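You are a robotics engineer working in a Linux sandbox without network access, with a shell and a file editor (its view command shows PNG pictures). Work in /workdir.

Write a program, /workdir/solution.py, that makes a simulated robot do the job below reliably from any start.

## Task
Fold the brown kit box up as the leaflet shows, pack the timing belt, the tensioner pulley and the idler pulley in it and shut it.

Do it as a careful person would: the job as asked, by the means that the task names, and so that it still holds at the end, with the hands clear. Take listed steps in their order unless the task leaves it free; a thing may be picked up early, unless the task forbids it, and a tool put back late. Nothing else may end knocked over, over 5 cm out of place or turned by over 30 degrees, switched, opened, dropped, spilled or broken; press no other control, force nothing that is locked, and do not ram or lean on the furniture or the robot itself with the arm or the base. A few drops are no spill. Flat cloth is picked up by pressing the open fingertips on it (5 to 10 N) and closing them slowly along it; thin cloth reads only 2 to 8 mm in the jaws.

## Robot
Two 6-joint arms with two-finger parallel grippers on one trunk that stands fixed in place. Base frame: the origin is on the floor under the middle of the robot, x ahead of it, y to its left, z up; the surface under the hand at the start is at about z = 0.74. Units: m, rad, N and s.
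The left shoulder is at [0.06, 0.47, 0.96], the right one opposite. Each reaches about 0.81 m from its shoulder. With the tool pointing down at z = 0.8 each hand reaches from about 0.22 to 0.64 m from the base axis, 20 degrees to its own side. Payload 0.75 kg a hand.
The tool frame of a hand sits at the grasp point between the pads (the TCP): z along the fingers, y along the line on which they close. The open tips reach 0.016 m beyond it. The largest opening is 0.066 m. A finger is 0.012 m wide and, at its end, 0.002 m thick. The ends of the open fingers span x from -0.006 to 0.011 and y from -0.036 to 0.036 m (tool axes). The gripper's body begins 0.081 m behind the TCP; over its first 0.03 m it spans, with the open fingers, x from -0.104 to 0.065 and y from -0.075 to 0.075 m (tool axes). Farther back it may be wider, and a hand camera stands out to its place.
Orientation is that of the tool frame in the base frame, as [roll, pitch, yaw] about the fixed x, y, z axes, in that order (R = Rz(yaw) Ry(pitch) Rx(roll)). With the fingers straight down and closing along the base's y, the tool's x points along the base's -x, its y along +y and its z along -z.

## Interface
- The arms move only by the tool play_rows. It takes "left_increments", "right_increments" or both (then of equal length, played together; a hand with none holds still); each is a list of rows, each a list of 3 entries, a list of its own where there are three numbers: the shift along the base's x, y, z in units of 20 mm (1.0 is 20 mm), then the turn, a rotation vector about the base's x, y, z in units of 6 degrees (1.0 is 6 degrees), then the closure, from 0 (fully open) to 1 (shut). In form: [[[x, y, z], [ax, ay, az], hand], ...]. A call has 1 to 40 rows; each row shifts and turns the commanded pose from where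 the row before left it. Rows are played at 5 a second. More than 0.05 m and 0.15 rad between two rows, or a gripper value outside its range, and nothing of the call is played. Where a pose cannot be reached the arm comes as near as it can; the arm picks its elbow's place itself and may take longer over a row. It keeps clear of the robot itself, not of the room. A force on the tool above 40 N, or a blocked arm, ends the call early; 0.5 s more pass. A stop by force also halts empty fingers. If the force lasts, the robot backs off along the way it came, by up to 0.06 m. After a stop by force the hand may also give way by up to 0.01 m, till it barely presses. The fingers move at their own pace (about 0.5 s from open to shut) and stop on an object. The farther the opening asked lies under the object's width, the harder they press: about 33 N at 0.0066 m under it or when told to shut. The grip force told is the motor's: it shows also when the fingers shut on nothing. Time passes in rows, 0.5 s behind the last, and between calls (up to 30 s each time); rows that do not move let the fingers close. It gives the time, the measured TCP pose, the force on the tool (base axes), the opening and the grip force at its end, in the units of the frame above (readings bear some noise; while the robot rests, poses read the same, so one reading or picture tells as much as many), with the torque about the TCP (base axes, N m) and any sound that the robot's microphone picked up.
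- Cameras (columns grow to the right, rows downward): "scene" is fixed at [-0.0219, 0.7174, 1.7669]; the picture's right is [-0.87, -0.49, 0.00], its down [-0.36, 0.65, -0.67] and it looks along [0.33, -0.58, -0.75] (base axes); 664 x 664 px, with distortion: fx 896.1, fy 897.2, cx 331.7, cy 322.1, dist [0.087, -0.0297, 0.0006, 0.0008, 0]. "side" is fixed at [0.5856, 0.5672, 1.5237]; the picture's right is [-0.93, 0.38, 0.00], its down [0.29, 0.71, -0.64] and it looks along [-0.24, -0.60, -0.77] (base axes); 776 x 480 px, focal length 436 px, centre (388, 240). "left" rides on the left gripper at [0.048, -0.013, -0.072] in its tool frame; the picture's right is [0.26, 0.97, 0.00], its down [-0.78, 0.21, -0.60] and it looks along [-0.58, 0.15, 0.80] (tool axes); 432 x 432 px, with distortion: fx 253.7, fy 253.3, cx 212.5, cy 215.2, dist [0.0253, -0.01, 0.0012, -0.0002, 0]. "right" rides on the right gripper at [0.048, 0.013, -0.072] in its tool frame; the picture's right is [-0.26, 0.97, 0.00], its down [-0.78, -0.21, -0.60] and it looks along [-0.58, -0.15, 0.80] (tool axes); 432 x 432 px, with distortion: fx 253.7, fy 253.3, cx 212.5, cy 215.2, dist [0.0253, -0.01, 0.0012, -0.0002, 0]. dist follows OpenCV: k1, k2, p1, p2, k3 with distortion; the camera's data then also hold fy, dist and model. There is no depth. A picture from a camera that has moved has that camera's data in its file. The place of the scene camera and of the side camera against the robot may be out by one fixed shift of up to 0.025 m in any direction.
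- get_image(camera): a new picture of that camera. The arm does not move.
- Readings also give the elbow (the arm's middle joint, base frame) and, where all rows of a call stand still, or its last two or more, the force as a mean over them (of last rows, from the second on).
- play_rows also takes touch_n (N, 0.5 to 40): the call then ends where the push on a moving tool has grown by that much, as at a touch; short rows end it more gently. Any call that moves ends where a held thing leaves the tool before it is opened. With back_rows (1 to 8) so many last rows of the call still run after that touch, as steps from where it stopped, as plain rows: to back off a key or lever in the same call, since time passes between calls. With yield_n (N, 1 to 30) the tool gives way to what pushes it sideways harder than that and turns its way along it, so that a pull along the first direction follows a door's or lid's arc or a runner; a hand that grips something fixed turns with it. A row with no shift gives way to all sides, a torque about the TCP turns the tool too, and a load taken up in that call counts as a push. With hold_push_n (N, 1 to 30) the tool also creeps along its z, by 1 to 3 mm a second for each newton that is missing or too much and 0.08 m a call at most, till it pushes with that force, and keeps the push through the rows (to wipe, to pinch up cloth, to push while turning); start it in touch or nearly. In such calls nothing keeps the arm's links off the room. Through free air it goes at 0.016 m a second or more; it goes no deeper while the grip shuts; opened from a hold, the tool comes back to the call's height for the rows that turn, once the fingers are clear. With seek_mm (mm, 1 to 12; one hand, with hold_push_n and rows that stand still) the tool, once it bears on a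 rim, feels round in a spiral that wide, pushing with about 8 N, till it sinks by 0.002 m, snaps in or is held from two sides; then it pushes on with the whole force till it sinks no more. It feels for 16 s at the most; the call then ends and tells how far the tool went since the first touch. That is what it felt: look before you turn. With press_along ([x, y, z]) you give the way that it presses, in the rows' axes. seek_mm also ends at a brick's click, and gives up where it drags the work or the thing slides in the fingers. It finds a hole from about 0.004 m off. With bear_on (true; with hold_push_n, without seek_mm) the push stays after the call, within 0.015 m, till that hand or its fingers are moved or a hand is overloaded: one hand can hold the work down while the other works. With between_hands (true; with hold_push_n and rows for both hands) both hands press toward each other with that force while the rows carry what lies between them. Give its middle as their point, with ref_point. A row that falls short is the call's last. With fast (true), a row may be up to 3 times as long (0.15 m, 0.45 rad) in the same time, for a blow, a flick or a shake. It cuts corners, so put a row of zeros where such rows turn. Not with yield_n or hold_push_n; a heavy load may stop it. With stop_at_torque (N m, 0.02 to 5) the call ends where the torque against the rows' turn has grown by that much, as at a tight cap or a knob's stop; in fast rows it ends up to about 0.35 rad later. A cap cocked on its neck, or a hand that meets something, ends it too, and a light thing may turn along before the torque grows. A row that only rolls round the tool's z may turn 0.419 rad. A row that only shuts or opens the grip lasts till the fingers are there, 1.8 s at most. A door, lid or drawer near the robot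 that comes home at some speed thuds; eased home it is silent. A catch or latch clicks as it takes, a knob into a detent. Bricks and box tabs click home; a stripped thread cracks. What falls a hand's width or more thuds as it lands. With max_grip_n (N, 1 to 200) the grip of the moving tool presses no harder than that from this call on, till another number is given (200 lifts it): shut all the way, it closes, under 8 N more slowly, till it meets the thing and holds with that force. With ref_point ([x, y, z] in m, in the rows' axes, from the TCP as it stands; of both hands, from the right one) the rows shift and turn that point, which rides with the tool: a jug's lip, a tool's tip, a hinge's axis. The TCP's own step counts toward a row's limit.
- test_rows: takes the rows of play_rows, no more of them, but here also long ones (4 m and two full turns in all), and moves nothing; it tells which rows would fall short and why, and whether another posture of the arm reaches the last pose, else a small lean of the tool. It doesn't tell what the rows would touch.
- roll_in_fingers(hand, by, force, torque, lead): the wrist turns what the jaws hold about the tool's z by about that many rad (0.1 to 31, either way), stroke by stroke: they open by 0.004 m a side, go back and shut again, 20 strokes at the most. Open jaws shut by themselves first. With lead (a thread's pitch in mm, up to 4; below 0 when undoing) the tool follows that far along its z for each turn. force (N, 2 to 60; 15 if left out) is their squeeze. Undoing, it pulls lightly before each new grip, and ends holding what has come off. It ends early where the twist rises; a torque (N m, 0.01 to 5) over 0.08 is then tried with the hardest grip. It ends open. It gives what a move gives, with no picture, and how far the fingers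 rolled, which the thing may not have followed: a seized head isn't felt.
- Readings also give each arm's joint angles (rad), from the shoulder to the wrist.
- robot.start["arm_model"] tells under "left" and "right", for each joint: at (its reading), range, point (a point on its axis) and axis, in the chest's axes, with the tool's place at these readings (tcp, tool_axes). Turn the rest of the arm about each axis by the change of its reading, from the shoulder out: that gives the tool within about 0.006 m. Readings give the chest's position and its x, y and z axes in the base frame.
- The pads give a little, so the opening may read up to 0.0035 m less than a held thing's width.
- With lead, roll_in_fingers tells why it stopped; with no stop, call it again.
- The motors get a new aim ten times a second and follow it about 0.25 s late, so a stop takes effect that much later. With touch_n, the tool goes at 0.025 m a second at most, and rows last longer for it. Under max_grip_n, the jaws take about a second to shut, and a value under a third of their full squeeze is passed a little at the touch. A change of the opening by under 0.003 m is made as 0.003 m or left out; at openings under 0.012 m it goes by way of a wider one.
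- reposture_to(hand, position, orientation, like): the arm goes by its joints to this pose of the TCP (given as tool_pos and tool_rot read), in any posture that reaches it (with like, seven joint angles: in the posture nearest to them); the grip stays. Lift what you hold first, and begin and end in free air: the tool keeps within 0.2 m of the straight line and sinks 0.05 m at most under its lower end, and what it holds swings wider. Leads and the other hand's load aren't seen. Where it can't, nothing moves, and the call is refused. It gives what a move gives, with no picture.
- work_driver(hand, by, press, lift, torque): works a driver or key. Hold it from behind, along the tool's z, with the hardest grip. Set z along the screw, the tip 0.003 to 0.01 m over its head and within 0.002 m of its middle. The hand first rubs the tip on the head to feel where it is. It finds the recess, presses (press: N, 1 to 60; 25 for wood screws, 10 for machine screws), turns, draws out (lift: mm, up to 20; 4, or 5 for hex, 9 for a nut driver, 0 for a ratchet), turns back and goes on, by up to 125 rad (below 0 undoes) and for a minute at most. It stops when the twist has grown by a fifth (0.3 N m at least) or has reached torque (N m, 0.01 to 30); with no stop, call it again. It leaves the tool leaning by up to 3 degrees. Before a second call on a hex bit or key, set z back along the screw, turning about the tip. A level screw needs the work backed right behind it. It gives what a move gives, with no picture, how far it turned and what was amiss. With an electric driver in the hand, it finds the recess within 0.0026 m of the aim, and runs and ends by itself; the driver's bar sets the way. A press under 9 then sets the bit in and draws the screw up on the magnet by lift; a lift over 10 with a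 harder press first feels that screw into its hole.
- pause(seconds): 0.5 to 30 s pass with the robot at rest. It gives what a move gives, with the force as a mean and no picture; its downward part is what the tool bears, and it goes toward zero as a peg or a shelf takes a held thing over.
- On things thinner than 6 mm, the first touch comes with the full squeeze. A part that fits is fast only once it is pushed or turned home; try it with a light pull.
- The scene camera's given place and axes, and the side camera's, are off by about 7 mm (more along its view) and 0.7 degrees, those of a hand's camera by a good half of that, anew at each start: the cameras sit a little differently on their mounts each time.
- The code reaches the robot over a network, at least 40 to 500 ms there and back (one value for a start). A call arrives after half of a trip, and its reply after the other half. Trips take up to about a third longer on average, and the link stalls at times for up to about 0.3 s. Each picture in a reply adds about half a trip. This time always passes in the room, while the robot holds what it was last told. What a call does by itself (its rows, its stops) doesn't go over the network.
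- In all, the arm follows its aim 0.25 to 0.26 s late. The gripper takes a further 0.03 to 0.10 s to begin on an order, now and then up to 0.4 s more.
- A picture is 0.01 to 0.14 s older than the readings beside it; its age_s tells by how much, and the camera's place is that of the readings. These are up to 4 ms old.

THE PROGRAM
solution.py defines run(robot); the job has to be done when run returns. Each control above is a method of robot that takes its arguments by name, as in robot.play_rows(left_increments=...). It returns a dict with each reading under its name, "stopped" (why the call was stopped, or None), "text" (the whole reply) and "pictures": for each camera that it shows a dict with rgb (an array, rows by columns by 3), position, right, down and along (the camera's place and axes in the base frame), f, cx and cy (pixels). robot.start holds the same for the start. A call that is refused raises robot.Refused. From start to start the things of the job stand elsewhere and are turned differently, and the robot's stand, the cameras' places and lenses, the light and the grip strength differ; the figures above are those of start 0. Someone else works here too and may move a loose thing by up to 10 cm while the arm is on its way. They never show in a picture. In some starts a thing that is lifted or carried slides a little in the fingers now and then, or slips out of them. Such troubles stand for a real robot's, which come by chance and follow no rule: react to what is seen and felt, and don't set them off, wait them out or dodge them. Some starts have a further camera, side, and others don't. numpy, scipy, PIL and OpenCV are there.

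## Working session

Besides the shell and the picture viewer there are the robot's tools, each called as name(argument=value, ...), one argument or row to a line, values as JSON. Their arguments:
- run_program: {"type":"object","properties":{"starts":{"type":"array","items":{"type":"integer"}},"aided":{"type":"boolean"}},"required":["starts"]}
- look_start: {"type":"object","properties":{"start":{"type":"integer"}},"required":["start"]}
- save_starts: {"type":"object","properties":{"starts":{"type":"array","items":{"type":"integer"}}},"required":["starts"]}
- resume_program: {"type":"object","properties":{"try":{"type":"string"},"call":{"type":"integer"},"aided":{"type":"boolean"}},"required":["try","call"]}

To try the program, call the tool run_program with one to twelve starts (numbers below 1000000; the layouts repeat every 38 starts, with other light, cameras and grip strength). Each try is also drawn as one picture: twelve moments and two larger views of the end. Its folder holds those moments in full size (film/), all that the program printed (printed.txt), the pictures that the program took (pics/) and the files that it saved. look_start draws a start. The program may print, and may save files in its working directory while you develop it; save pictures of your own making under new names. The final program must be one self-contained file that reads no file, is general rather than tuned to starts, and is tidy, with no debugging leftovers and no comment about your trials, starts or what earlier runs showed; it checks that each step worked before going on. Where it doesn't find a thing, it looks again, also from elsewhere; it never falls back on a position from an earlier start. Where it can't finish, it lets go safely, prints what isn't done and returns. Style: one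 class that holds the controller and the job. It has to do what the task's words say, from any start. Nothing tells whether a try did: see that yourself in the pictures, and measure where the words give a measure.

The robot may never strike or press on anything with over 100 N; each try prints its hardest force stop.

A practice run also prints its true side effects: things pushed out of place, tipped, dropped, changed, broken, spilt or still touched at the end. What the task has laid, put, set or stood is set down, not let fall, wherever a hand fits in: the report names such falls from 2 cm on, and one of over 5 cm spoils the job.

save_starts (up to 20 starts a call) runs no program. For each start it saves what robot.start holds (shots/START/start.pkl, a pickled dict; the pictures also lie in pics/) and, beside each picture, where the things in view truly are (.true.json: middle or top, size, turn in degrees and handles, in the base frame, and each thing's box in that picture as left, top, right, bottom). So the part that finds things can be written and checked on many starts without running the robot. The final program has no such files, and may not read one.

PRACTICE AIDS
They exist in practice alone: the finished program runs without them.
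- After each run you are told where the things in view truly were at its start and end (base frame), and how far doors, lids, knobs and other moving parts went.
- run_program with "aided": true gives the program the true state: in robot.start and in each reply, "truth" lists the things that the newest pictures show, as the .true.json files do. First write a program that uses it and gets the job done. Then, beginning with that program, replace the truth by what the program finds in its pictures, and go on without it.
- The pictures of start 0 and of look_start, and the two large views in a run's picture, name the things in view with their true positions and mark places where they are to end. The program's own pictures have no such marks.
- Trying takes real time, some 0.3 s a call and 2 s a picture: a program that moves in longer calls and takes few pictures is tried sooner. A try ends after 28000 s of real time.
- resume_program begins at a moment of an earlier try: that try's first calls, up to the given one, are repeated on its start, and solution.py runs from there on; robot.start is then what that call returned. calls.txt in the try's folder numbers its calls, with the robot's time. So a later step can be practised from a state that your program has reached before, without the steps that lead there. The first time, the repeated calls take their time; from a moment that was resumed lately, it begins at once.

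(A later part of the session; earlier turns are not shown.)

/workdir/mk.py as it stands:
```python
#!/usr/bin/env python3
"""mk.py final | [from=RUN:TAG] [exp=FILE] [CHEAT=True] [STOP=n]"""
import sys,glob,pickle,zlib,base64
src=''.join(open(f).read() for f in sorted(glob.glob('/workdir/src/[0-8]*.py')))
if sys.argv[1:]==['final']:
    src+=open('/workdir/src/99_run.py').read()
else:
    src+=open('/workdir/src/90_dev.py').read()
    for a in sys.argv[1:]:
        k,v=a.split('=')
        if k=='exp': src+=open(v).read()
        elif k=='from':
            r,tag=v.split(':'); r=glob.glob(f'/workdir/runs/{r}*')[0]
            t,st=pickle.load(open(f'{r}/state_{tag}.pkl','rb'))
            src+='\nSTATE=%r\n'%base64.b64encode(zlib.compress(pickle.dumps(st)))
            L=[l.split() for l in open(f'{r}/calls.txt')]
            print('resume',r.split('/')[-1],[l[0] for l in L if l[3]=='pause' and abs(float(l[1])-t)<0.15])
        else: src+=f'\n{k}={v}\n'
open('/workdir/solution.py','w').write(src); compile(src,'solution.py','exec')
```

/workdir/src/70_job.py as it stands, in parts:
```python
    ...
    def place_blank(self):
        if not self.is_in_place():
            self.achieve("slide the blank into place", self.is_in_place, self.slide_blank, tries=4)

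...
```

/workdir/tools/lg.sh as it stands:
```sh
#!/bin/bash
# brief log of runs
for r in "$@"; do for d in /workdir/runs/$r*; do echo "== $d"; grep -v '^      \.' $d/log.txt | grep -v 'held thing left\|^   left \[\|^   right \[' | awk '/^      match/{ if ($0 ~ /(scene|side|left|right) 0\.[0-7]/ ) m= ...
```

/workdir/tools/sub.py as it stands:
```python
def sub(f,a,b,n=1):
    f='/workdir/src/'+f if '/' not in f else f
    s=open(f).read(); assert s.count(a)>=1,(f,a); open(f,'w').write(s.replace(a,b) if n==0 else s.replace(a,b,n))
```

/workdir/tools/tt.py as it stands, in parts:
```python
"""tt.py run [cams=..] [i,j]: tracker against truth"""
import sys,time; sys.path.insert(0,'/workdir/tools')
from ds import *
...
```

run_program(
  starts=[119,232,218,44,50,66],
  aided=true,
)

```text
start 119: the program ran to its end; ended at 1455 s after 588 calls; force stops 0; side effects: none; picture: runs/066_start119/film.png
truly, at the start (base frame, m): brown kit box middle [0.406, -0.017, 0.741], turned 38.0 degrees; timing belt middle [0.408, 0.455, 0.751], turned 27.0 degrees; brown kit box inside top [0.405, -0.016, 0.743], turned 38.0 degrees; tensioner pulley middle [0.33, -0.367, 0.751], turned 99.0 degrees; idler pulley middle [0.363, -0.282, 0.751], turned -40.0 degrees; brown kit box left front ear middle [0.384, -0.184, 0.741], turned to -0.0 degrees (shut 90.0, open 0.0); brown kit box back wall middle [0.335, 0.074, 0.741], turned to -0.0 degrees (shut 90.0, open 0.0); brown kit box lid middle [0.267, 0.161, 0.741], turned to -0.0 degrees (shut 90.0, open 0.0); brown kit box left back ear middle [0.241, -0.001, 0.741], turned to 0.0 degrees (shut 90.0, open 0.0); brown kit box inner wall middle [0.511, -0.151, 0.741], turned to -0.0 degrees (shut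 90.0, open 0.0); brown kit box left lid wing middle [0.178, 0.095, 0.741], turned to 0.0 degrees (shut 90.0, open 0.0); brown kit box wall top middle [0.495, -0.13, 0.741], turned to -0.0 degrees (shut 90.0, open 0.0); brown kit box front wall middle [0.478, -0.109, 0.741], turned to -0.0 degrees (shut 90.0, open 0.0); brown kit box right lid wing middle [0.352, 0.232, 0.741], turned to 0.0 degrees (shut 90.0, open 0.0); brown kit box right back ear middle [0.43, 0.148, 0.741], turned to 0.0 degrees (shut 90.0, open 0.0); brown kit box left side middle [0.311, -0.092, 0.741], turned to 0.0 degrees (shut 90.0, open 0.0)
truly, at the end (base frame, m): brown kit box wall top middle [0.391, -0.09, 0.79], turned to 81.7 degrees (shut 90.0, open 0.0); brown kit box front wall middle [0.391, -0.093, 0.766], turned to 89.5 degrees (shut 90.0, open 0.0); brown kit box inner wall middle [0.391, -0.086, 0.767], turned to 97.4 degrees (shut 90.0, open 0.0); brown kit box lid middle [0.395, 0.004, 0.787], turned to 91.6 degrees (shut 90.0, open 0.0); brown kit box left lid wing middle [0.305, 0.005, 0.768], turned to 95.6 degrees (shut 90.0, open 0.0); brown kit box left side middle [0.298, 0.003, 0.766], turned to 90.0 degrees (shut 90.0, open 0.0); brown kit box right lid wing middle [0.486, -0.002, 0.768], turned to 91.3 degrees (shut 90.0, open 0.0); brown kit box right side middle [0.492, -0.005, 0.766], turned to 89.3 degrees (shut 90.0, open 0.0); brown kit box back wall middle [0.399, 0.09, 0.766], turned to 90.0 degrees (shut 90.0, open 0.0); box leaflet middle [0.754, 0.069, 0.873], turned -83.0 degrees
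truly, parts that move: brown kit box left front ear turns from 90 (shut) to 0 (open) degrees: -0 at the start, -75.8 to 140.6 on the way, 89.6 at the end; brown kit box back wall turns from 90 (shut) to 0 (open) degrees: -0 at the start, -0.7 to 90.5 on the way, 90 at the end; brown kit box lid turns from 90 (shut) to 0 (open) degrees: -0 at the start, -2.3 to 91.6 on the way, 91.6 at the end; brown kit box left back ear turns from 90 (shut) to 0 (open) degrees: 0 at the start, -75.8 to 146.7 on the way, 89.6 at the end; brown kit box inner wall turns from 90 (shut) to 0 (open) degrees: -0 at the start, -0 to 109.3 on the way, 97.4 at the end; brown kit box left lid wing turns from 90 (shut) to 0 (open) degrees: 0 at the start, -0.7 to 161.2 on the way, 95.6 at the end; brown kit box wall top turns from 90 (shut) to 0 (open) degrees: -0 at the start, -0 to 97.3 on the way, 81.7 at the end; brown kit box front wall turns from 90 (shut) to 0 (open) degrees: -0 at the start, -0 to 90.5 on the way, 89.5 at the end
Trouble on the way to pack the tensioner pulley: the tensioner pulley isn't in the jaws.
The box is folded, packed and shut.
steps 26

start 232: the program ran to its end; ended at 1362 s after 538 calls; force stops 0; side effects: none; picture: runs/066_start232/film.png
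truly, at the start (base frame, m): brown kit box middle [0.396, -0.035, 0.741], turned -1.0 degrees; timing belt middle [0.674, 0.403, 0.751], turned -91.0 degrees; brown kit box inside top [0.396, -0.033, 0.743], turned -1.0 degrees; tensioner pulley middle [0.603, -0.294, 0.751], turned -123.0 degrees; idler pulley middle [0.453, -0.418, 0.751], turned -69.0 degrees; brown kit box inner wall middle [0.393, -0.205, 0.741], turned to 0.0 degrees (shut 90.0, open 0.0); brown kit box wall top middle [0.393, -0.178, 0.741], turned to -0.0 degrees (shut 90.0, open 0.0); brown kit box front wall middle [0.394, -0.151, 0.741], turned to -0.0 degrees (shut 90.0, open 0.0); brown kit box right front ear middle [0.514, -0.155, 0.741], turned to -0.0 degrees (shut 90.0, open 0.0); brown kit box left front ear middle [0.273, -0.15, 0.741], turned to -0.0 degrees (shut 90.0, open 0.0); brown kit box left back ear middle [0.277, 0.082, 0.741], turned to 0.0 degrees (shut 90.0, open 0.0); brown kit box left side middle [0.275, -0.033, 0.741], turned to 0.0 degrees (shut 90.0, open 0.0); brown kit box back wall middle [0.398, 0.081, 0.741], turned to -0.0 degrees (shut 90.0, open 0.0); brown kit box right side middle [0.516, -0.037, 0.741], turned to 0.0 degrees (shut 90.0, open 0.0); brown kit box left lid wing middle [0.289, 0.196, 0.741], turned to 0.0 degrees (shut 90.0, open 0.0); brown kit box lid middle [0.4, 0.191, 0.741], turned to 0.0 degrees (shut 90.0, open 0.0)
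truly, at the end (base frame, m): brown kit box middle [0.392, 0.002, 0.741], turned -3.0 degrees; brown kit box wall top middle [0.387, -0.087, 0.79], turned to 82.6 degrees (shut 90.0, open 0.0); brown kit box front wall middle [0.387, -0.09, 0.766], turned to 89.4 degrees (shut 90.0, open 0.0); brown kit box inner wall middle [0.387, -0.083, 0.767], turned to 96.5 degrees (shut 90.0, open 0.0); brown kit box lid middle [0.392, 0.007, 0.787], turned to 91.5 degrees (shut 90.0, open 0.0); brown kit box left lid wing middle [0.301, 0.009, 0.769], turned to 92.0 degrees (shut 90.0, open 0.0); brown kit box left side middle [0.296, 0.007, 0.766], turned to 90.4 degrees (shut 90.0, open 0.0); brown kit box right lid wing middle [0.484, -0.001, 0.768], turned to 90.0 degrees (shut 90.0, open 0.0); brown kit box right side middle [0.489, -0.004, 0.766], turned to 89.3 degrees (shut 90.0, open 0.0); brown kit box back wall middle [0.397, 0.093, 0.766], turned to 90.0 degrees (shut 90.0, open 0.0); brown kit box right back ear middle [0.467, 0.086, 0.766], turned to 89.6 degrees (shut 90.0, open 0.0); box leaflet middle [0.78, -0.009, 0.873], turned -73.0 degrees
truly, parts that move: brown kit box inner wall turns from 90 (shut) to 0 (open) degrees: 0 at the start, 0 to 109.6 on the way, 96.5 at the end; brown kit box wall top turns from 90 (shut) to 0 (open) degrees: -0 at the start, -0 to 98.2 on the way, 82.6 at the end; brown kit box front wall turns from 90 (shut) to 0 (open) degrees: -0 at the start, -0 to 90.6 on the way, 89.4 at the end; brown kit box right front ear turns from 90 (shut) to 0 (open) degrees: -0 at the start, -21.4 to 139.7 on the way, 89.6 at the end; brown kit box left front ear turns from 90 (shut) to 0 (open) degrees: -0 at the start, -60.2 to 139.1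 on the way, 89.6 at the end; brown kit box left back ear turns from 90 (shut) to 0 (open) degrees: 0 at the start, -52 to 147.2 on the way, 89.6 at the end; brown kit box left side turns from 90 (shut) to 0 (open) degrees: 0 at the start, 0 to 154.9 on the way, 90.4 at the end; brown kit box back wall turns from 90 (shut) to 0 (open) degrees: -0 at the start, -0.5 to 90.5 on the way, 90 at the end
The box is folded, packed and shut.
steps 26

start 218: the program ran to its end; ended at 1364 s after 550 calls; force stops 0; side effects: none; picture: runs/066_start218/film.png
truly, at the start (base frame, m): brown kit box middle [0.451, 0.019, 0.741], turned 179.0 degrees; timing belt middle [0.513, 0.352, 0.751], turned 62.0 degrees; brown kit box inside top [0.451, 0.017, 0.743], turned 179.0 degrees; tensioner pulley middle [0.412, -0.47, 0.751], turned -178.0 degrees; idler pulley middle [0.532, -0.422, 0.751], turned 115.0 degrees; brown kit box right side middle [0.331, 0.021, 0.741], turned to 0.0 degrees (shut 90.0, open 0.0); brown kit box right front ear middle [0.332, 0.138, 0.741], turned to -0.0 degrees (shut 90.0, open 0.0); brown kit box front wall middle [0.453, 0.135, 0.741], turned to -0.0 degrees (shut 90.0, open 0.0); brown kit box lid flap middle [0.447, -0.313, 0.741], turned to 0.0 degrees (shut 90.0, open 0.0); brown kit box wall top middle [0.453, 0.162, 0.741], turned to -0.0 degrees (shut 90.0, open 0.0); brown kit box inner wall middle [0.453, 0.189, 0.741], turned to 0.0 degrees (shut 90.0, open 0.0); brown kit box right back ear middle [0.329, -0.095, 0.741], turned to 0.0 degrees (shut 90.0, open 0.0); brown kit box lid middle [0.448, -0.207, 0.741], turned to 0.0 degrees (shut 90.0, open 0.0); brown kit box back wall middle [0.45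, -0.097, 0.741], turned to -0.0 degrees (shut 90.0, open 0.0); brown kit box left lid wing middle [0.559, -0.212, 0.741], turned to 0.0 degrees (shut 90.0, open 0.0); brown kit box right lid wing middle [0.338, -0.209, 0.741], turned to 0.0 degrees (shut 90.0, open 0.0)
truly, at the end (base frame, m): brown kit box wall top middle [0.391, 0.081, 0.79], turned to 81.3 degrees (shut 90.0, open 0.0); brown kit box front wall middle [0.391, 0.084, 0.766], turned to 89.5 degrees (shut 90.0, open 0.0); brown kit box inner wall middle [0.391, 0.077, 0.767], turned to 97.7 degrees (shut 90.0, open 0.0); brown kit box lid middle [0.395, -0.012, 0.787], turned to 91.2 degrees (shut 90.0, open 0.0); brown kit box right lid wing middle [0.304, -0.014, 0.769], turned to 94.9 degrees (shut 90.0, open 0.0); brown kit box right side middle [0.298, -0.012, 0.766], turned to 89.3 degrees (shut 90.0, open 0.0); brown kit box left lid wing middle [0.486, -0.006, 0.768], turned to 90.6 degrees (shut 90.0, open 0.0); brown kit box left side middle [0.491, -0.004, 0.766], turned to 89.3 degrees (shut 90.0, open 0.0); brown kit box back wall middle [0.398, -0.099, 0.766], turned to 90.3 degrees (shut 90.0, open 0.0)
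truly, parts that move: brown kit box right side turns from 90 (shut) to 0 (open) degrees: 0 at the start, 0 to 154.5 on the way, 89.3 at the end; brown kit box right front ear turns from 90 (shut) to 0 (open) degrees: -0 at the start, -59 to 140.5 on the way, 89.6 at the end; brown kit box front wall turns from 90 (shut) to 0 (open) degrees: -0 at the start, -0 to 90.6 on the way, 89.5 at the end; brown kit box lid flap turns from 90 (shut) to 0 (open) degrees: 0 at the start, -4.1 to 111.9 on the way, 89.1 at the end; brown kit box wall top turns from 90 (shut) to 0 (open) degrees: -0 at the start, -0 to 98.2 on the way, 81.3 at the end; brown kit box inner wall turns from 90 (shut) to 0 (open) degrees: 0 at the start, 0 to 109.1 on the way, 97.7 at the end; brown kit box right back ear turns from 90 (shut) to 0 (open) degrees: 0 at the start, -50.1 to 147.9 on the way, 89.8 at the end; brown kit box lid turns from 90 (shut) to 0 (open) degrees: 0 at the start, -1.1 to 91.2 on the way, 91.2 at the end
Trouble on the way to clear the bench: the timing belt is no longer where it was.
The box is folded, packed and shut.
steps 26

start 44: the program ran to its end; ended at 1096 s after 517 calls; force stops 0; side effects: none; picture: runs/066_start44/film.png
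truly, at the start (base frame, m): brown kit box middle [0.412, 0.09, 0.741], turned -179.0 degrees; timing belt middle [0.415, 0.409, 0.751], turned 99.0 degrees; brown kit box inside top [0.412, 0.089, 0.743], turned -179.0 degrees; tensioner pulley middle [0.536, -0.352, 0.751], turned 179.0 degrees; idler pulley middle [0.369, -0.46, 0.751], turned 14.0 degrees; brown kit box right side middle [0.291, 0.087, 0.741], turned to 0.0 degrees (shut 90.0, open 0.0); brown kit box right front ear middle [0.289, 0.205, 0.741], turned to -0.0 degrees (shut 90.0, open 0.0); brown kit box lid flap middle [0.42, -0.242, 0.741], turned to 0.0 degrees (shut 90.0, open 0.0); brown kit box front wall middle [0.409, 0.206, 0.741], turned to -0.0 degrees (shut 90.0, open 0.0); brown kit box right lid wing middle [0.307, -0.142, 0.741], turned to 0.0 degrees (shut 90.0, open 0.0); brown kit box right back ear middle [0.294, -0.028, 0.741], turned to 0.0 degrees (shut 90.0, open 0.0); brown kit box lid middle [0.417, -0.136, 0.741], turned to 0.0 degrees (shut 90.0, open 0.0); brown kit box back wall middle [0.415, -0.025, 0.741], turned to -0.0 degrees (shut 90.0, open 0.0); brown kit box wall top middle [0.409, 0.233, 0.741], turned to -0.0 degrees (shut 90.0, open 0.0); brown kit box inner wall middle [0.408, 0.26, 0.741], turned to 0.0 degrees (shut 90.0, open 0.0); brown kit box left side middle [0.532, 0.093, 0.741], turned to 0.0 degrees (shut 90.0, open 0.0)
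truly, at the end (base frame, m): brown kit box wall top middle [0.393, 0.08, 0.79], turned to 81.0 degrees (shut 90.0, open 0.0); brown kit box front wall middle [0.393, 0.083, 0.766], turned to 89.5 degrees (shut 90.0, open 0.0); brown kit box inner wall middle [0.393, 0.076, 0.767], turned to 98.0 degrees (shut 90.0, open 0.0); brown kit box lid flap middle [0.394, 0.073, 0.766], turned to 88.9 degrees (shut 90.0, open 0.0); brown kit box lid middle [0.397, -0.013, 0.787], turned to 91.4 degrees (shut 90.0, open 0.0); brown kit box right lid wing middle [0.305, -0.014, 0.769], turned to 91.7 degrees (shut 90.0, open 0.0); brown kit box right side middle [0.3, -0.012, 0.766], turned to 90.3 degrees (shut 90.0, open 0.0); brown kit box left lid wing middle [0.487, -0.007, 0.769], turned to 94.0 degrees (shut 90.0, open 0.0); brown kit box left side middle [0.493, -0.005, 0.766], turned to 89.3 degrees (shut 90.0, open 0.0); brown kit box back wall middle [0.4, -0.1, 0.766], turned to 90.0 degrees (shut 90.0, open 0.0); box leaflet middle [0.715, 0.069, 0.873], turned -89.0 degrees
truly, parts that move: brown kit box right side turns from 90 (shut) to 0 (open) degrees: 0 at the start, 0 to 159.6 on the way, 90.3 at the end; brown kit box right front ear turns from 90 (shut) to 0 (open) degrees: -0 at the start, -74.9 to 139.4 on the way, 89.6 at the end; brown kit box lid flap turns from 90 (shut) to 0 (open) degrees: 0 at the start, -6.8 to 111.3 on the way, 88.9 at the end; brown kit box front wall turns from 90 (shut) to 0 (open) degrees: -0 at the start, -0 to 90.6 on the way, 89.5 at the end; brown kit box right lid wing turns from 90 (shut) to 0 (open) degrees: 0 at the start, -0.9 to 158 on the way, 91.7 at the end; brown kit box right back ear turns from 90 (shut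) to 0 (open) degrees: 0 at the start, -74.9 to 148.4 on the way, 89.6 at the end; brown kit box lid turns from 90 (shut) to 0 (open) degrees: 0 at the start, -1.2 to 91.4 on the way, 91.4 at the end; brown kit box back wall turns from 90 (shut) to 0 (open) degrees: -0 at the start, -0.8 to 90.5 on the way, 90 at the end
The box is folded, packed and shut.
steps 26

start 50: the program ran to its end; ended at 1101 s after 529 calls; force stops 0; side effects: none; picture: runs/066_start50/film.png
truly, at the start (base frame, m): brown kit box middle [0.428, -0.091, 0.741], turned 8.0 degrees; timing belt middle [0.449, 0.418, 0.751], turned -124.0 degrees; brown kit box inside top [0.428, -0.09, 0.743], turned 8.0 degrees; tensioner pulley middle [0.518, -0.346, 0.751], turned 107.0 degrees; idler pulley middle [0.482, -0.466, 0.751], turned -140.0 degrees; brown kit box left lid wing middle [0.287, 0.121, 0.741], turned to 0.0 degrees (shut 90.0, open 0.0); brown kit box lid middle [0.397, 0.133, 0.741], turned to 0.0 degrees (shut 90.0, open 0.0); brown kit box left back ear middle [0.293, 0.006, 0.741], turned to 0.0 degrees (shut 90.0, open 0.0); brown kit box back wall middle [0.412, 0.023, 0.741], turned to -0.0 degrees (shut 90.0, open 0.0); brown kit box inner wall middle [0.452, -0.26, 0.741], turned to 0.0 degrees (shut 90.0, open 0.0); brown kit box wall top middle [0.448, -0.233, 0.741], turned to -0.0 degrees (shut 90.0, open 0.0); brown kit box front wall middle [0.444, -0.206, 0.741], turned to -0.0 degrees (shut 90.0, open 0.0); brown kit box lid flap middle [0.383, 0.238, 0.741], turned to 0.0 degrees (shut 90.0, open 0.0); brown kit box left front ear middle [0.325, -0.224, 0.741], turned to -0.0 degrees (shut 90.0, open 0.0); brown kit box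 right lid wing middle [0.506, 0.151, 0.741], turned to 0.0 degrees (shut 90.0, open 0.0); brown kit box left side middle [0.309, -0.108, 0.741], turned to 0.0 degrees (shut 90.0, open 0.0)
truly, at the end (base frame, m): brown kit box wall top middle [0.391, -0.085, 0.79], turned to 80.9 degrees (shut 90.0, open 0.0); brown kit box front wall middle [0.391, -0.089, 0.766], turned to 89.5 degrees (shut 90.0, open 0.0); brown kit box inner wall middle [0.391, -0.082, 0.767], turned to 98.1 degrees (shut 90.0, open 0.0); brown kit box lid flap middle [0.391, -0.078, 0.767], turned to 89.1 degrees (shut 90.0, open 0.0); brown kit box lid middle [0.396, 0.008, 0.788], turned to 91.1 degrees (shut 90.0, open 0.0); brown kit box left lid wing middle [0.305, 0.01, 0.769], turned to 92.6 degrees (shut 90.0, open 0.0); brown kit box left side middle [0.299, 0.008, 0.766], turned to 90.0 degrees (shut 90.0, open 0.0); brown kit box right lid wing middle [0.488, 0.0, 0.769], turned to 87.8 degrees (shut 90.0, open 0.0); brown kit box right side middle [0.492, -0.002, 0.766], turned to 89.2 degrees (shut 90.0, open 0.0); brown kit box back wall middle [0.4, 0.095, 0.766], turned to 90.0 degrees (shut 90.0, open 0.0); box leaflet middle [0.705, 0.013, 0.873], turned -90.0 degrees
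truly, parts that move: brown kit box left lid wing turns from 90 (shut) to 0 (open) degrees: 0 at the start, 0 to 158.3 on the way, 92.6 at the end; brown kit box lid turns from 90 (shut) to 0 (open) degrees: 0 at the start, -1.1 to 91.1 on the way, 91.1 at the end; brown kit box left back ear turns from 90 (shut) to 0 (open) degrees: 0 at the start, -69.9 to 145.6 on the way, 89.6 at the end; brown kit box back wall turns from 90 (shut) to 0 (open) degrees: -0 at the start, -0.6 to 90.5 on the way, 90 at the end; brown kit box inner wall turns from 90 (shut) to 0 (open) degrees: 0 at the start, 0 to 109 on the way, 98.1 at the end; brown kit box wall top turns from 90 (shut) to 0 (open) degrees: -0 at the start, -0 to 97.2 on the way, 80.9 at the end; brown kit box front wall turns from 90 (shut) to 0 (open) degrees: -0 at the start, -0 to 90.5 on the way, 89.5 at the end; brown kit box lid flap turns from 90 (shut) to 0 (open) degrees: 0 at the start, -1.3 to 111.4 on the way, 89.1 at the end
The box is folded, packed and shut.
steps 26

start 66: the program ran to its end; ended at 1110 s after 520 calls; force stops 0; side effects: none; picture: runs/066_start66/film.png
truly, at the start (base frame, m): brown kit box middle [0.451, 0.019, 0.741], turned 179.0 degrees; timing belt middle [0.513, 0.352, 0.751], turned 62.0 degrees; brown kit box inside top [0.451, 0.017, 0.743], turned 179.0 degrees; tensioner pulley middle [0.412, -0.47, 0.751], turned -178.0 degrees; idler pulley middle [0.532, -0.422, 0.751], turned 115.0 degrees; brown kit box right side middle [0.331, 0.021, 0.741], turned to 0.0 degrees (shut 90.0, open 0.0); brown kit box right front ear middle [0.332, 0.138, 0.741], turned to -0.0 degrees (shut 90.0, open 0.0); brown kit box right lid wing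 middle [0.338, -0.209, 0.741], turned to 0.0 degrees (shut 90.0, open 0.0); brown kit box right back ear middle [0.329, -0.095, 0.741], turned to 0.0 degrees (shut 90.0, open 0.0); brown kit box lid middle [0.448, -0.207, 0.741], turned to 0.0 degrees (shut 90.0, open 0.0); brown kit box back wall middle [0.45, -0.097, 0.741], turned to -0.0 degrees (shut 90.0, open 0.0); brown kit box front wall middle [0.453, 0.135, 0.741], turned to -0.0 degrees (shut 90.0, open 0.0); brown kit box wall top middle [0.453, 0.162, 0.741], turned to -0.0 degrees (shut 90.0, open 0.0); brown kit box inner wall middle [0.453, 0.189, 0.741], turned to 0.0 degrees (shut 90.0, open 0.0); brown kit box lid flap middle [0.447, -0.313, 0.741], turned to 0.0 degrees (shut 90.0, open 0.0); brown kit box left lid wing middle [0.559, -0.212, 0.741], turned to 0.0 degrees (shut 90.0, open 0.0)
truly, at the end (base frame, m): brown kit box wall top middle [0.393, 0.081, 0.79], turned to 82.5 degrees (shut 90.0, open 0.0); brown kit box front wall middle [0.393, 0.084, 0.766], turned to 89.5 degrees (shut 90.0, open 0.0); brown kit box inner wall middle [0.393, 0.077, 0.767], turned to 96.6 degrees (shut 90.0, open 0.0); brown kit box lid middle [0.397, -0.013, 0.787], turned to 91.7 degrees (shut 90.0, open 0.0); brown kit box right lid wing middle [0.306, -0.014, 0.768], turned to 94.1 degrees (shut 90.0, open 0.0); brown kit box right side middle [0.3, -0.012, 0.766], turned to 90.5 degrees (shut 90.0, open 0.0); brown kit box left lid wing middle [0.487, -0.007, 0.768], turned to 94.2 degrees (shut 90.0, open 0.0); brown kit box left side middle [0.493, -0.004, 0.766], turned to 89.3 degrees (shut 90.0, open 0.0); brown kit box back wall middle [0.4, -0.099, 0.766], turned to 90.0 degrees (shut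 90.0, open 0.0)
truly, parts that move: brown kit box right side turns from 90 (shut) to 0 (open) degrees: 0 at the start, 0 to 155 on the way, 90.5 at the end; brown kit box right front ear turns from 90 (shut) to 0 (open) degrees: -0 at the start, -60.3 to 139.9 on the way, 89.6 at the end; brown kit box right lid wing turns from 90 (shut) to 0 (open) degrees: 0 at the start, -0.1 to 160.1 on the way, 94.1 at the end; brown kit box right back ear turns from 90 (shut) to 0 (open) degrees: 0 at the start, -52.4 to 150 on the way, 89.6 at the end; brown kit box lid turns from 90 (shut) to 0 (open) degrees: 0 at the start, -1.1 to 91.7 on the way, 91.7 at the end; brown kit box back wall turns from 90 (shut) to 0 (open) degrees: -0 at the start, -0.6 to 90.5 on the way, 90 at the end; brown kit box front wall turns from 90 (shut) to 0 (open) degrees: -0 at the start, -0 to 90.6 on the way, 89.5 at the end; brown kit box wall top turns from 90 (shut) to 0 (open) degrees: -0 at the start, -0 to 98.4 on the way, 82.5 at the end
The box is folded, packed and shut.
steps 26
```

```bash
cd /workdir && tools/lg.sh 066 | cut -c1-260 | grep -v '^$' | awk '{n=gsub(/seen/,"seen"); if (n>1 || /TROUBLE|==|stopped|\(|low/) print}' | cut -c1-230
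```

```text
== /workdir/runs/066_start119
2 clear_bench  t=105 | low pulley:right:0.00 pulley:right:0.37 pulley:scene:0.73 | seen [0 0 0]  [-1 -1
3 slide_blank  t=174 | seen [-1 -1  9]  [-2  0 | seen [ 1 -3  4]  [-1 -1 | seen [ 2 -3  2]  [-1  0
10 sweep_side[1]  t=520 | seen [-7 -3 -3] sF82 feF-2 beF4(-1) [-2 -1
16 lock_front  t=772 | >> heard: click, click | seen [-2  4  0] fw90 wt55(80) iw92(99) feN84(90) sF87 feF98(90) [-1 -1
19 turn_wing[1]  t=945 | seen [0 1 0] lid0(6) wF83 [-1 -3
20 pinch_wing[1]  t=1000 | seen [-2  1  2] bw46(41) lid0(7) wF94(91) [ 0 -2
21 pinch_wing[-1]  t=1056 | seen [2 2 0] lid0(6) wN100(96) [ 0 -1
24 pack tensioner pulley t=1226 | low pulley:right:0.00 pulley:scene:0.76 | TROUBLE the tensioner pulley isn't in the jaws ['pack:1364', 'transfer:1286', 'set_down:1292'] | seen [0 0 0]  [0 0 | low pulley:right:0.00 | seen [0 0 0]
26 shut_lid  t=1369 | seen [ 0 -5  0] bw89 lid90 flap64(89) wF82(91) [ 0 -1
== /workdir/runs/066_start218
2 clear_bench  t=90 | low belt:left:0.16 | TROUBLE the timing belt is no longer where it was ['clear_bench:1346', 'set_aside:1338', 'transfer:1279'] | seen [0 0 0]  [0 0 | low belt:left:0.74 belt:scene:0.74 | seen [0 1 0]  [0 0
8 pick_up_ear[1]  t=409 | seen [0 0 0] feF1 [0 0 | seen [1 0 1] feF22 [-1  0
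13 sweep_ear[1]  t=640 | seen [0 3 0] sF76 beF136(90) [-1  0
14 sweep_ear[-1]  t=676 | seen [0 0 0] beN84 beF136(90) [0 2
15 lift_front[]  t=703 | seen [7 5 0] fw18 beF126(90) [-1  2
16 lock_front  t=742 | >> heard: click, click | seen [-3  6  1] fw90 wt82 iw108(99) sF87 feF97(90) beF125(90) [0 0
19 turn_wing[1]  t=909 | seen [-1  0  0] bw47(40) lid-2(6) beF97 wF84(81) [-1  0
20 pinch_wing[1]  t=962 | seen [-1  1  2] bw48(41) lid-2(7) beF85 wF95(91) [-1  1
21 pinch_wing[-1]  t=1017 | seen [-2  5  0] bw47(39) lid-2(7) wN100(95) [-2  0
26 shut_lid  t=1279 | seen [-1 -5  0] bw89 lid91 flap63(89) wN83(95) wF83(91) [0 0
== /workdir/runs/066_start232
2 clear_bench  t=97 | low belt:left:0.75 pulley:right:0.00 | seen [0 0 0]  [0 0
16 lock_front  t=724 | >> heard: click, click | seen [0 2 1] fw90 wt77(81) iw113(98) feN84(90) sF88 feF82(90) [0 0
19 turn_wing[1]  t=900 | seen [0 1 0] wF85(80) [ 0 -1
20 pinch_wing[1]  t=955 | seen [-1  3  2] wF94(90) [ 0 -1
26 shut_lid  t=1278 | seen [-1 -8 -1] bw91 lid91 flap70(89) wF82(90) [0 1
== /workdir/runs/066_start44
8 pick_up_ear[1]  t=283 | seen [2 0 1] feF6 [0 0 | seen [1 0 0] feF28 [-1  0
16 lock_front  t=567 | >> heard: click, click | seen [1 2 0] fw90 wt54(80) iw96 feN90 sF88 feF84(90) [-1  0
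23 pack timing belt t=908 | seen [0 0 0] lid2(7) [-3 -1
24 pack tensioner pulley t=947 | seen [-1  0  0] lid2(7) [-2 -2
25 pack idler pulley t=985 | seen [1 0 0] lid2(7) [-3 -2
26 shut_lid  t=1023 | seen [-1 -8 -1] bw91 lid91 flap118(89) beN82(90) wN82(92) wF84(94) [-2 -1
== /workdir/runs/066_start50
3 slide_blank  t=102 | seen [ 4 -6  4]  [0 0 | seen [ 1 -4  2]  [-1  0
12 turn_ear[-1]  t=448 | seen [ 0 -1  0] sN85 feN82 beN-32(-39) [-1  0
16 lock_front  t=578 | >> heard: click, click | seen [1 0 0] fw90 wt76(80) iw113(99) sF87 feF84(90) [-1  0
17 raise_back[]  t=622 | seen [ 0 -1  0] bw43(40) lid3(6) [ 0 -1
20 pinch_wing[1]  t=769 | seen [-5  2  2] bw46(41) lid1(7) wF92(88) [ 0 -1
21 pinch_wing[-1]  t=816 | seen [ 3  4 -2] bw46(41) lid1(7) wN96 [ 0 -1
26 shut_lid  t=1029 | seen [ 0 -8  0] bw91 lid90 flap70(89) wF82(88) [-1  0
== /workdir/runs/066_start66
6 lift_side[-1]  t=238 | seen [1 0 0] sN26 feN30(27) [-1  1
14 sweep_ear[-1]  t=519 | seen [ 1 -1  0] beN85(88) [-1  2
16 lock_front  t=574 | >> heard: click, click | seen [1 2 0] fw90 wt63(81) iw96 feN87 sF89 feF86(90) [-1  0
19 turn_wing[1]  t=723 | seen [0 3 0] wF84(80) [-1 -1
21 pinch_wing[-1]  t=819 | seen [-1  6  0] bw48(39) lid-4(7) wN100(94) [-1  0
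26 shut_lid  t=1037 | seen [ 0 -7  0] bw91 lid90 flap106(88) wN83(94) wF85(94) [0 0
```

View /workdir/runs/066_start44/film.png

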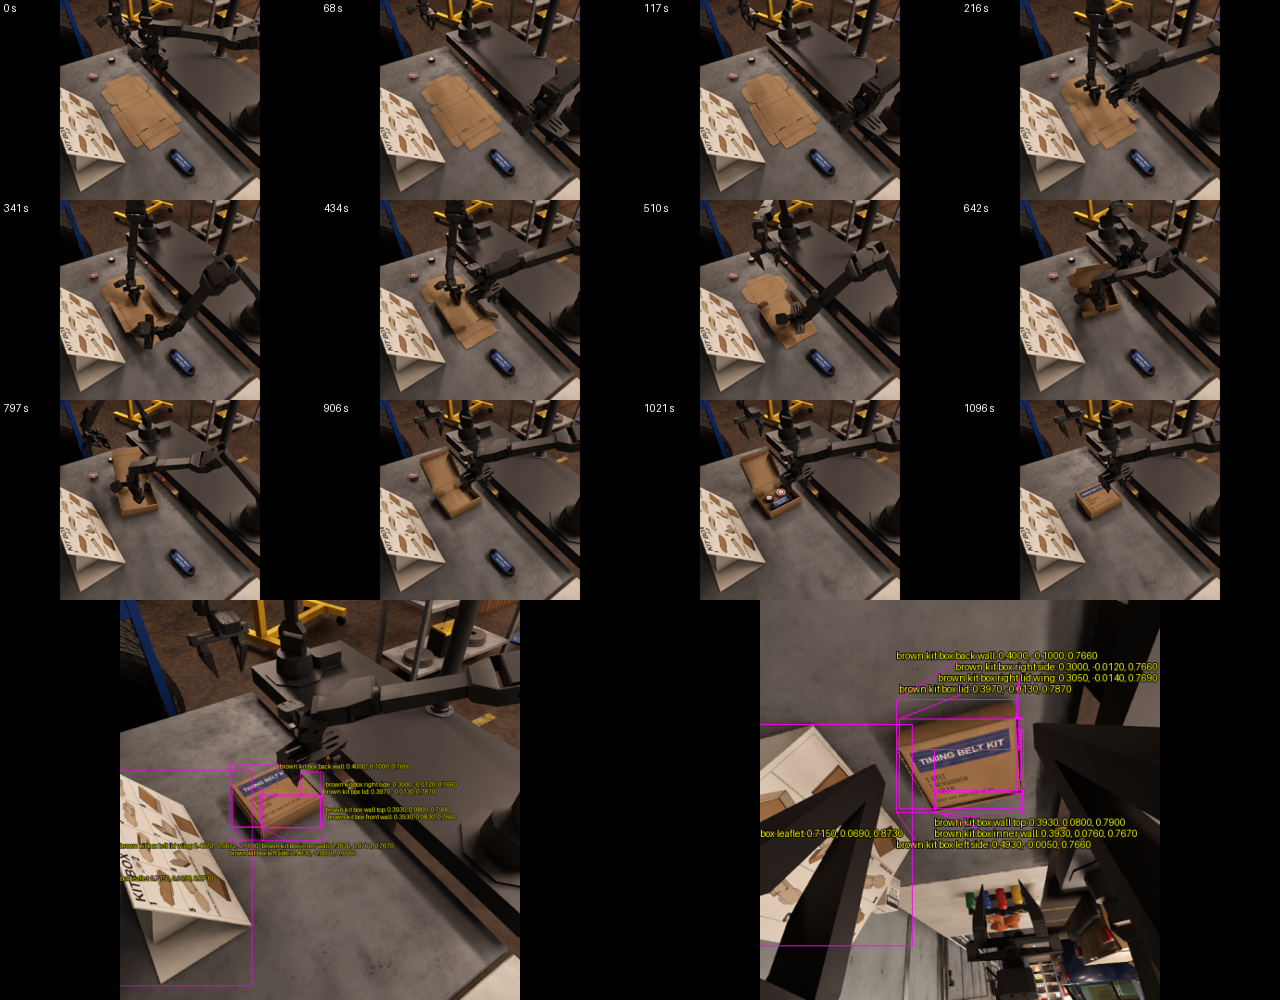

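```bash
cd /workdir && for r in 218 44; do sed -n '/^8 /,/^9 /p' runs/066_start$r/log.txt | grep 'pick_up_ear\|seen' | sed 's/sN[0-9-]* beN[0-9-]*//' | cut -c7-120; echo; done; for r in 119 232 50 66; do grep 'pick_up_ear:' runs/066_start$r/log.txt | awk '{print}' | sed 's/ e\[.*\] F/ F/; s/ g6.*//; s/ *.pick_up_ear:8//' | tr -s ' ' | paste -sd' ' | sed 's/ 52 /\n52 /g'; done
```

```text
_up_ear[1]  t=409
.pick_up_ear:851 F[ 119.3 -121.4   16.1] e[ 1.5 -0.3  3.3] F[1 0 2] g65.8 | box [-1  0] -0 
.pick_up_ear:852 F[ 117.5 -122.6    4. ] e[-0.2 -1.5  1.2] F[ 0 -1 10] g65.8 | box [-1  0] -0 
.pick_up_ear:856 F[ 118.6 -119.9    5.7] e[0.8 1.9 1.2] F[ 3  2 -2] g65.8 | box [-1  0] -0 
.pick_up_ear:858 F[ 117.1 -117.3    5.7] e[-1.4  2.3  0.5] F[-6 -7  2] g66.0 | box [-1  0] -0 
.pick_up_ear:858 F[ 117.5 -117.     5.1] e[ 0.2  0.2 -0.2] F[-8 -9  4] g66.0 | box [-1  0] -0 
.pick_up_ear:858 F[ 117.9 -116.6    5.1] e[0.5 0.3 0.2] F[-4 -8  4] g66.0 | box [-1  0] -0 
.pick_up_ear:861 F[115.3 -89.   63.4] e[-2.4  1.2 -0.9] F[ 7  5 -2] g65.8 | box [0 1] 1 
n [0 0 0] feF1 [0 0
.pick_up_ear:851 F[ 117.6 -120.5   15.4] e[-0.2  0.5  2.6] F[1 0 2] g65.8 | box [0 0] -0 
.pick_up_ear:852 F[ 116.6 -120.6    4. ] e[-1.2  0.3  1.2] F[-1 -1  7] g65.5 | box [0 0] -0 
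.pick_up_ear:856 F[ 115.5 -116.7    4.6] e[-1.3  3.2  0.2] F[ 6  2 -4] g66.0 | box [0 0] 1 
.pick_up_ear:858 F[ 115.7 -116.5    4.1] e[ 0.2  0.1 -0.3] F[-7 -9  5] g66.0 | box [0 0] 1 
.pick_up_ear:858 F[ 116.7 -116.     4.4] e[1.  0.5 0.4] F[-3 -7  5] g66.0 | box [0 0] 1 
.pick_up_ear:858 F[ 116.9 -115.8    4.3] e[0.3 0.1 0.1] F[ -7 -10   5] g66.0 | box [0 0] 1 
.pick_up_ear:861 F[116.8 -90.7  61.8] e[ 0.1 -1.2 -1.8] F[ 7  5 -2] g65.8 | box [0 0] 1  feF22
n [1 0 1] feF22 [-1  0

_up_ear[1]  t=283
.pick_up_ear:851 F[ 116.1 -121.9   14.5] e[-1.6 -0.9  1.7] F[ 0 -1  2] g66.0 | box [-1 -1] -0 
.pick_up_ear:852 F[ 116.4 -122.1    1.3] e[-1.2 -1.  -1.5] F[-8 -5  6] g66.0 | box [-1 -1] -0 
.pick_up_ear:856 F[ 118.3 -117.2    2.2] e[1.8 4.4 0.3] F[ 5  0 -3] g66.0 | box [-1 -1] -0 
.pick_up_ear:858 F[ 119.  -116.8    1.7] e[ 0.8  0.3 -0.2] F[-9 -9  5] g66.0 | box [-1 -1] 1 
.pick_up_ear:858 F[ 119.7 -116.4    1.7] e[0.7 0.5 0. ] F[-6 -7  5] g66.0 | box [-1 -1] 1 
.pick_up_ear:858 F[ 120.6 -115.6    2. ] e[0.9 0.7 0.4] F[ -7 -10   5] g66.0 | box [ 0 -1] 1 
.pick_up_ear:861 F[120.9 -89.2  59.2] e[ 0.6  0.  -2.3] F[ 7  4 -3] g66.0 | box [1 0] 2  feF5
n [2 0 1] feF6 [0 0
.pick_up_ear:851 F[ 118.6 -121.1   15.3] e[ 0.9 -0.1  2.5] F[1 0 3] g66.0 | box [0 0] 1  feF5
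.pick_up_ear:852 F[ 117.1 -121.5    1.8] e[-0.6 -0.5 -1.1] F[-1 -1  8] g66.0 | box [0 0] 1  feF5
.pick_up_ear:856 F[ 117.6 -118.8    2. ] e[ 0.4  2.1 -0.1] F[-1 -3  7] g66.0 | box [0 0] 1  feF5
.pick_up_ear:858 F[ 117.8 -116.1    2.2] e[0.2 2.5 0.6] F[-7 -6  5] g66.0 | box [0 0] 1  feF5
.pick_up_ear:858 F[ 118.3 -115.8    2.2] e[0.4 0.2 0.3] F[-4 -7  6] g66.0 | box [0 0] 1  feF5
.pick_up_ear:858 F[ 118.8 -115.4    1.9] e[ 0.6  0.3 -0.1] F[-8 -8  5] g66.0 | box [0 0] 1  feF5
.pick_up_ear:861 F[118.1 -89.6  57.3] e[-0.4 -0.6 -3.8] F[ 6  3 -2] g66.0 | box [0 0] 1  feF28
n [1 0 0] feF28 [-1  0

51 F[-117. -121. 14.6] F[1 1 2]
52 F[-118.1 -121. 2.5] F[1 1 8] 56 F[-117.8 -120.9 2.7] F[ -3 -10 12] 56 F[-117. -117.8 3.5] F[-4 -7 0] 58 F[-117. -117.8 3. ] F[-4 -9 5] 58 F[-116.6 -118.2 2.8] F[ -9 -13 12] 58 F[-116.6 -118. 2.8] F[-10 -12 18] 61 F[-115.8 -91.9 61.2] F[ 4 4 -3] 51 F[ 118.2 -120.5 15.8] F[1 0 2]
52 F[ 117.4 -121. 3.6] F[-4 -2 6] 56 F[ 116.5 -117.7 3.3] F[ 6 0 -3] 58 F[ 117. -117.6 3.2] F[-7 -9 6] 58 F[ 117.5 -117.5 3.3] F[ -9 -10 7] 58 F[ 117.9 -117.4 3.3] F[-6 -8 6] 61 F[118.8 -91.6 61.9] F[ 8 5 -2]
51 F[-118.3 -121.1 14.4] F[1 1 2]
52 F[-118.7 -121.8 1.3] F[2 0 6] 56 F[-118.4 -121.7 1.5] F[-1 -9 18] 56 F[-118.5 -121.6 1.5] F[-4 -9 8] 56 F[-118.6 -116.6 3.4] F[-4 -7 1] 58 F[-118.3 -116.7 1.6] F[-4 -8 4] 58 F[-117.6 -116.3 1.4] F[ -8 -14 18] 58 F[-117.5 -116.3 1.3] F[-11 -16 17] 61 F[-116.9 -90.4 59. ] F[ 2 4 -2] 51 F[ 117.1 -119. 14. ] F[2 0 1]
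52 F[ 115.6 -121.2 3.7] F[0 2 9] 56 F[ 116.8 -115.7 4.9] F[ 7 -1 -3] 58 F[ 117.1 -115.7 4.3] F[-5 -8 3] 58 F[ 117.4 -115.3 4.1] F[-7 -9 4] 58 F[ 117.8 -115.2 4.1] F[ -7 -10 2] 61 F[119. -90. 64.1] F[ 6 6 -2]
51 F[-117.5 -120.6 15.6] F[1 1 2]
52 F[-118.6 -122. 1.4] F[1 0 7] 56 F[-118.3 -121.8 1.5] F[-2 -8 18] 56 F[-118.4 -121.7 1.7] F[-3 -8 5] 56 F[-118.8 -118.6 2.9] F[-3 -8 -1] 58 F[-118.6 -118.9 2. ] F[-5 -9 7] 58 F[-118.3 -118.7 2. ] F[ -9 -12 17] 58 F[-118.2 -118.8 1.9] F[-12 -15 18] 61 F[-119.4 -94.9 58.1] F[ 2 3 -3] 51 F[ 116.7 -120.3 15. ] F[1 0 2]
52 F[ 115.6 -121.3 3.1] F[-3 -1 6] 56 F[ 117.5 -115.8 4.6] F[ 8 2 -4] 58 F[ 117.8 -115.6 3.8] F[-8 -7 4] 58 F[ 118.6 -115.2 3.5] F[-5 -8 3] 58 F[ 119.3 -114.6 3.8] F[-5 -8 4] 61 F[120.2 -91.2 61. ] F[ 8 5 -1]
51 F[-116.6 -121. 14.6] F[0 1 2]
52 F[-118.1 -122.5 2.5] F[ 0 -2 8] 56 F[-115.6 -116.9 3.9] F[ 1 -2 -1] 58 F[-115.9 -116.9 3.2] F[ -6 -10 8] 58 F[-115.8 -116.9 3.1] F[ -5 -12 12] 58 F[-115.5 -116.8 3. ] F[ -7 -14 9] 61 F[-115.4 -92.7 59.6] F[ 3 3 -3] 51 F[ 117. -121.1 14.5] F[1 0 2]
52 F[ 115.6 -121.7 4. ] F[-9 -6 10] 56 F[ 117.6 -115. 5.2] F[ 7 1 -4] 58 F[ 118. -114.9 4.3] F[-9 -9 5] 58 F[ 118.4 -114.5 4.3] F[ -8 -10 6] 58 F[ 118.6 -114. 4.4] F[ -9 -11 4] 61 F[119.4 -91.1 60.9] F[ 7 5 -3]
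```

```bash
cd /workdir && for r in 232 119 218 44 50 66; do grep 'tuck_flap' runs/066_start$r/log.txt | sed 's/ e\[[^]]*\]//g; s/sN[0-9-]* //; s/sF[0-9-]* //; s/fw[0-9]* wt[0-9]* iw[0-9]* //; s/[fb]e[NF][0-9]* //g; s/ g[0-9.]*//g; s/ *.tuck_flap:11//; s/wN.*//' | tr -s ' ' | tail -n +3 | cut -c1-150 | sed -n '1p;$p;x;$p' | grep -v '^$'; grep -c tuck_flap runs/066_start$r/log.txt; grep 'seat_tabs' runs/066_start$r/log.txt | sed 's/.* F\[//; s/\].*//' | awk '{printf "%s ",$3}'; echo; done
```

```text
98 F[ 6.3 -77.7 83.4] F[-4 -7 2] B[ 3.9 62.4 54.7] F[-3 9 4] | box [ 0 -2] -1 bw90 lid70 flap106 
 .tuck_flap:1203 F[ 1.7 -93.9 57.1] F[ 3 4 -4] | box [-1 -5] -1 bw90 lid80 flap96 
 .tuck_flap:1202 F[ 4.3 -82.4 54.6] F[ 0 -2 2] B[ 5.4 59.7 50.3] F[-6 11 4] | box [ 0 -3] -1 bw90 lid80 flap105 
10
-6 6 12 19 25 29 32 5 
98 F[ 5.8 -76.2 87.2] F[-4 -7 2] B[ 3. 61.6 56.3] F[-4 7 2] | box [ 0 -2] -1 bw90 lid68 flap108 
 .tuck_flap:1203 F[ 2.4 -94.3 56.4] F[ 4 3 -3] | box [ 0 -4] -1 bw90 lid80 flap96 
 .tuck_flap:1202 F[ 6.2 -82.7 54.7] F[ 0 -2 1] B[ 4.5 58.6 51. ] F[-6 9 5] | box [ 0 -2] -1 bw90 lid80 flap107 
11
0 10 14 21 26 31 33 35 -3 
98 F[ 6.5 -78.2 84.6] F[-4 -8 2] B[ 2.2 63.4 54.7] F[-4 7 1] | box [ 0 -1] 0 bw90 lid71 flap105 
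 .tuck_flap:1203 F[ 1.8 -94.3 56.1] F[ 3 3 -3] | box [ 0 -3] 0 bw90 lid81 flap96 
 .tuck_flap:1202 F[ 6.2 -83.3 53.9] F[ 2 -2 1] B[ 3.7 60.4 50.7] F[-6 11 6] | box [ 0 -1] 0 bw90 lid81 flap105 
11
-4 9 12 18 24 -2 
98 F[ 9.3 -78.7 88.9] F[-4 -7 2] B[ 2. 63.6 55.9] F[-3 8 3] | box [-3 -3] -0 bw90 lid69 flap103 
 .tuck_flap:1203 F[ 4.1 -95.9 56.6] F[ 3 4 -3] | box [-3 -7] -0 bw90 lid82 flap95 
 .tuck_flap:1202 F[ 7.2 -84. 54.7] F[ 1 -4 1] B[ 2.9 60.4 50.6] F[-6 11 4] | box [-2 -4] -0 bw90 lid81 flap104 
11
3 12 20 23 28 30 35 -2 
98 F[ 5. -77.3 81.5] F[-4 -7 2] B[ 3.2 62.7 54.1] F[-3 7 3] | box [ 0 -1] -0 bw90 lid70 flap104 
 .tuck_flap:1203 F[ 3.9 -96.6 57.4] F[ 5 5 -4] | box [ 0 -5] -0 bw90 lid80 flap96 
 .tuck_flap:1202 F[ 7. -83.4 56.4] F[ 1 -2 2] B[ 4. 59.7 49.3] F[-6 10 3] | box [ 0 -2] -0 bw90 lid80 flap100 wF88
10
-3 8 13 20 24 30 -2 
98 F[ 7.8 -78.2 86. ] F[-4 -9 2] B[ 3.3 63.5 54.7] F[-4 9 2] | box [ 0 -2] 0 bw90 lid71 flap108 
 .tuck_flap:1203 F[ 1.7 -93.7 56.8] F[ 3 5 -4] | box [ 0 -5] 0 bw90 lid82 flap95 
 .tuck_flap:1202 F[ 7. -84. 53.7] F[ 0 -3 0] B[ 4.6 59.9 50.9] F[-6 10 5] | box [ 0 -3] 0 bw90 lid81 flap106 
11
-2 12 14 19 23 28 31 36 0 
```

```bash
cd /workdir && python3 - <<'EOF'
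import sys; sys.path.insert(0,'/workdir/tools')
from sub import sub
sub('70_job.py','self.slide_blank, tries=4)','self.slide_blank, tries=6)')
EOF
./mk.py && cat > tools/odd.sh <<'EOF'
#!/bin/bash
# only the steps that needed more than one look, had trouble, or were misread much
/workdir/tools/lg.sh "$@" | grep -v '^$' | python3 -c "
import sys,re
for l in sys.stdin:
    bad=[m for m in re.finditer(r'([a-zA-Z]+)(-?\d+)\((-?\d+)\)',l) if abs(int(m[2])-int(m[3]))>12 and m[1] not in ('wt','iw','flap')]
    far=[m for m in re.finditer(r'\[ *(-?\d+) +(-?\d+)(?= \||\$)',l.strip()) if max(abs(int(m[1])),abs(int(m[2])))>3]
    if l.startswith('==') or l.count('seen')>1 or 'TROUBLE' in l or 'stopped' in l or bad or far: print(re.sub(r' +',' ',l.rstrip()).replace('/workdir/runs/','')[:420])
"
EOF
chmod +x tools/odd.sh; tools/odd.sh 066
```

```text
== 066_start119
3 slide_blank t=174 | seen [-1 -1 9] [-2 0 | seen [ 1 -3 4] [-1 -1 | seen [ 2 -3 2] [-1 0
24 pack tensioner pulley t=1226 | low pulley:right:0.00 pulley:scene:0.76 | TROUBLE the tensioner pulley isn't in the jaws ['pack:1364', 'transfer:1286', 'set_down:1292'] | seen [0 0 0] [0 0 | low pulley:right:0.00 | seen [0 0 0] [0 0
== 066_start218
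2 clear_bench t=90 | low belt:left:0.16 | TROUBLE the timing belt is no longer where it was ['clear_bench:1346', 'set_aside:1338', 'transfer:1279'] | seen [0 0 0] [0 0 | low belt:left:0.74 belt:scene:0.74 | seen [0 1 0] [0 0
8 pick_up_ear[1] t=409 | seen [0 0 0] feF1 [0 0 | seen [1 0 1] feF22 [-1 0
13 sweep_ear[1] t=640 | seen [0 3 0] sF76 beF136(90) [-1 0
14 sweep_ear[-1] t=676 | seen [0 0 0] beN84 beF136(90) [0 2
15 lift_front[] t=703 | seen [7 5 0] fw18 beF126(90) [-1 2
16 lock_front t=742 | >> heard: click, click | seen [-3 6 1] fw90 wt82 iw108(99) sF87 feF97(90) beF125(90) [0 0
== 066_start232
== 066_start44
8 pick_up_ear[1] t=283 | seen [2 0 1] feF6 [0 0 | seen [1 0 0] feF28 [-1 0
== 066_start50
3 slide_blank t=102 | seen [ 4 -6 4] [0 0 | seen [ 1 -4 2] [-1 0
== 066_start66
```

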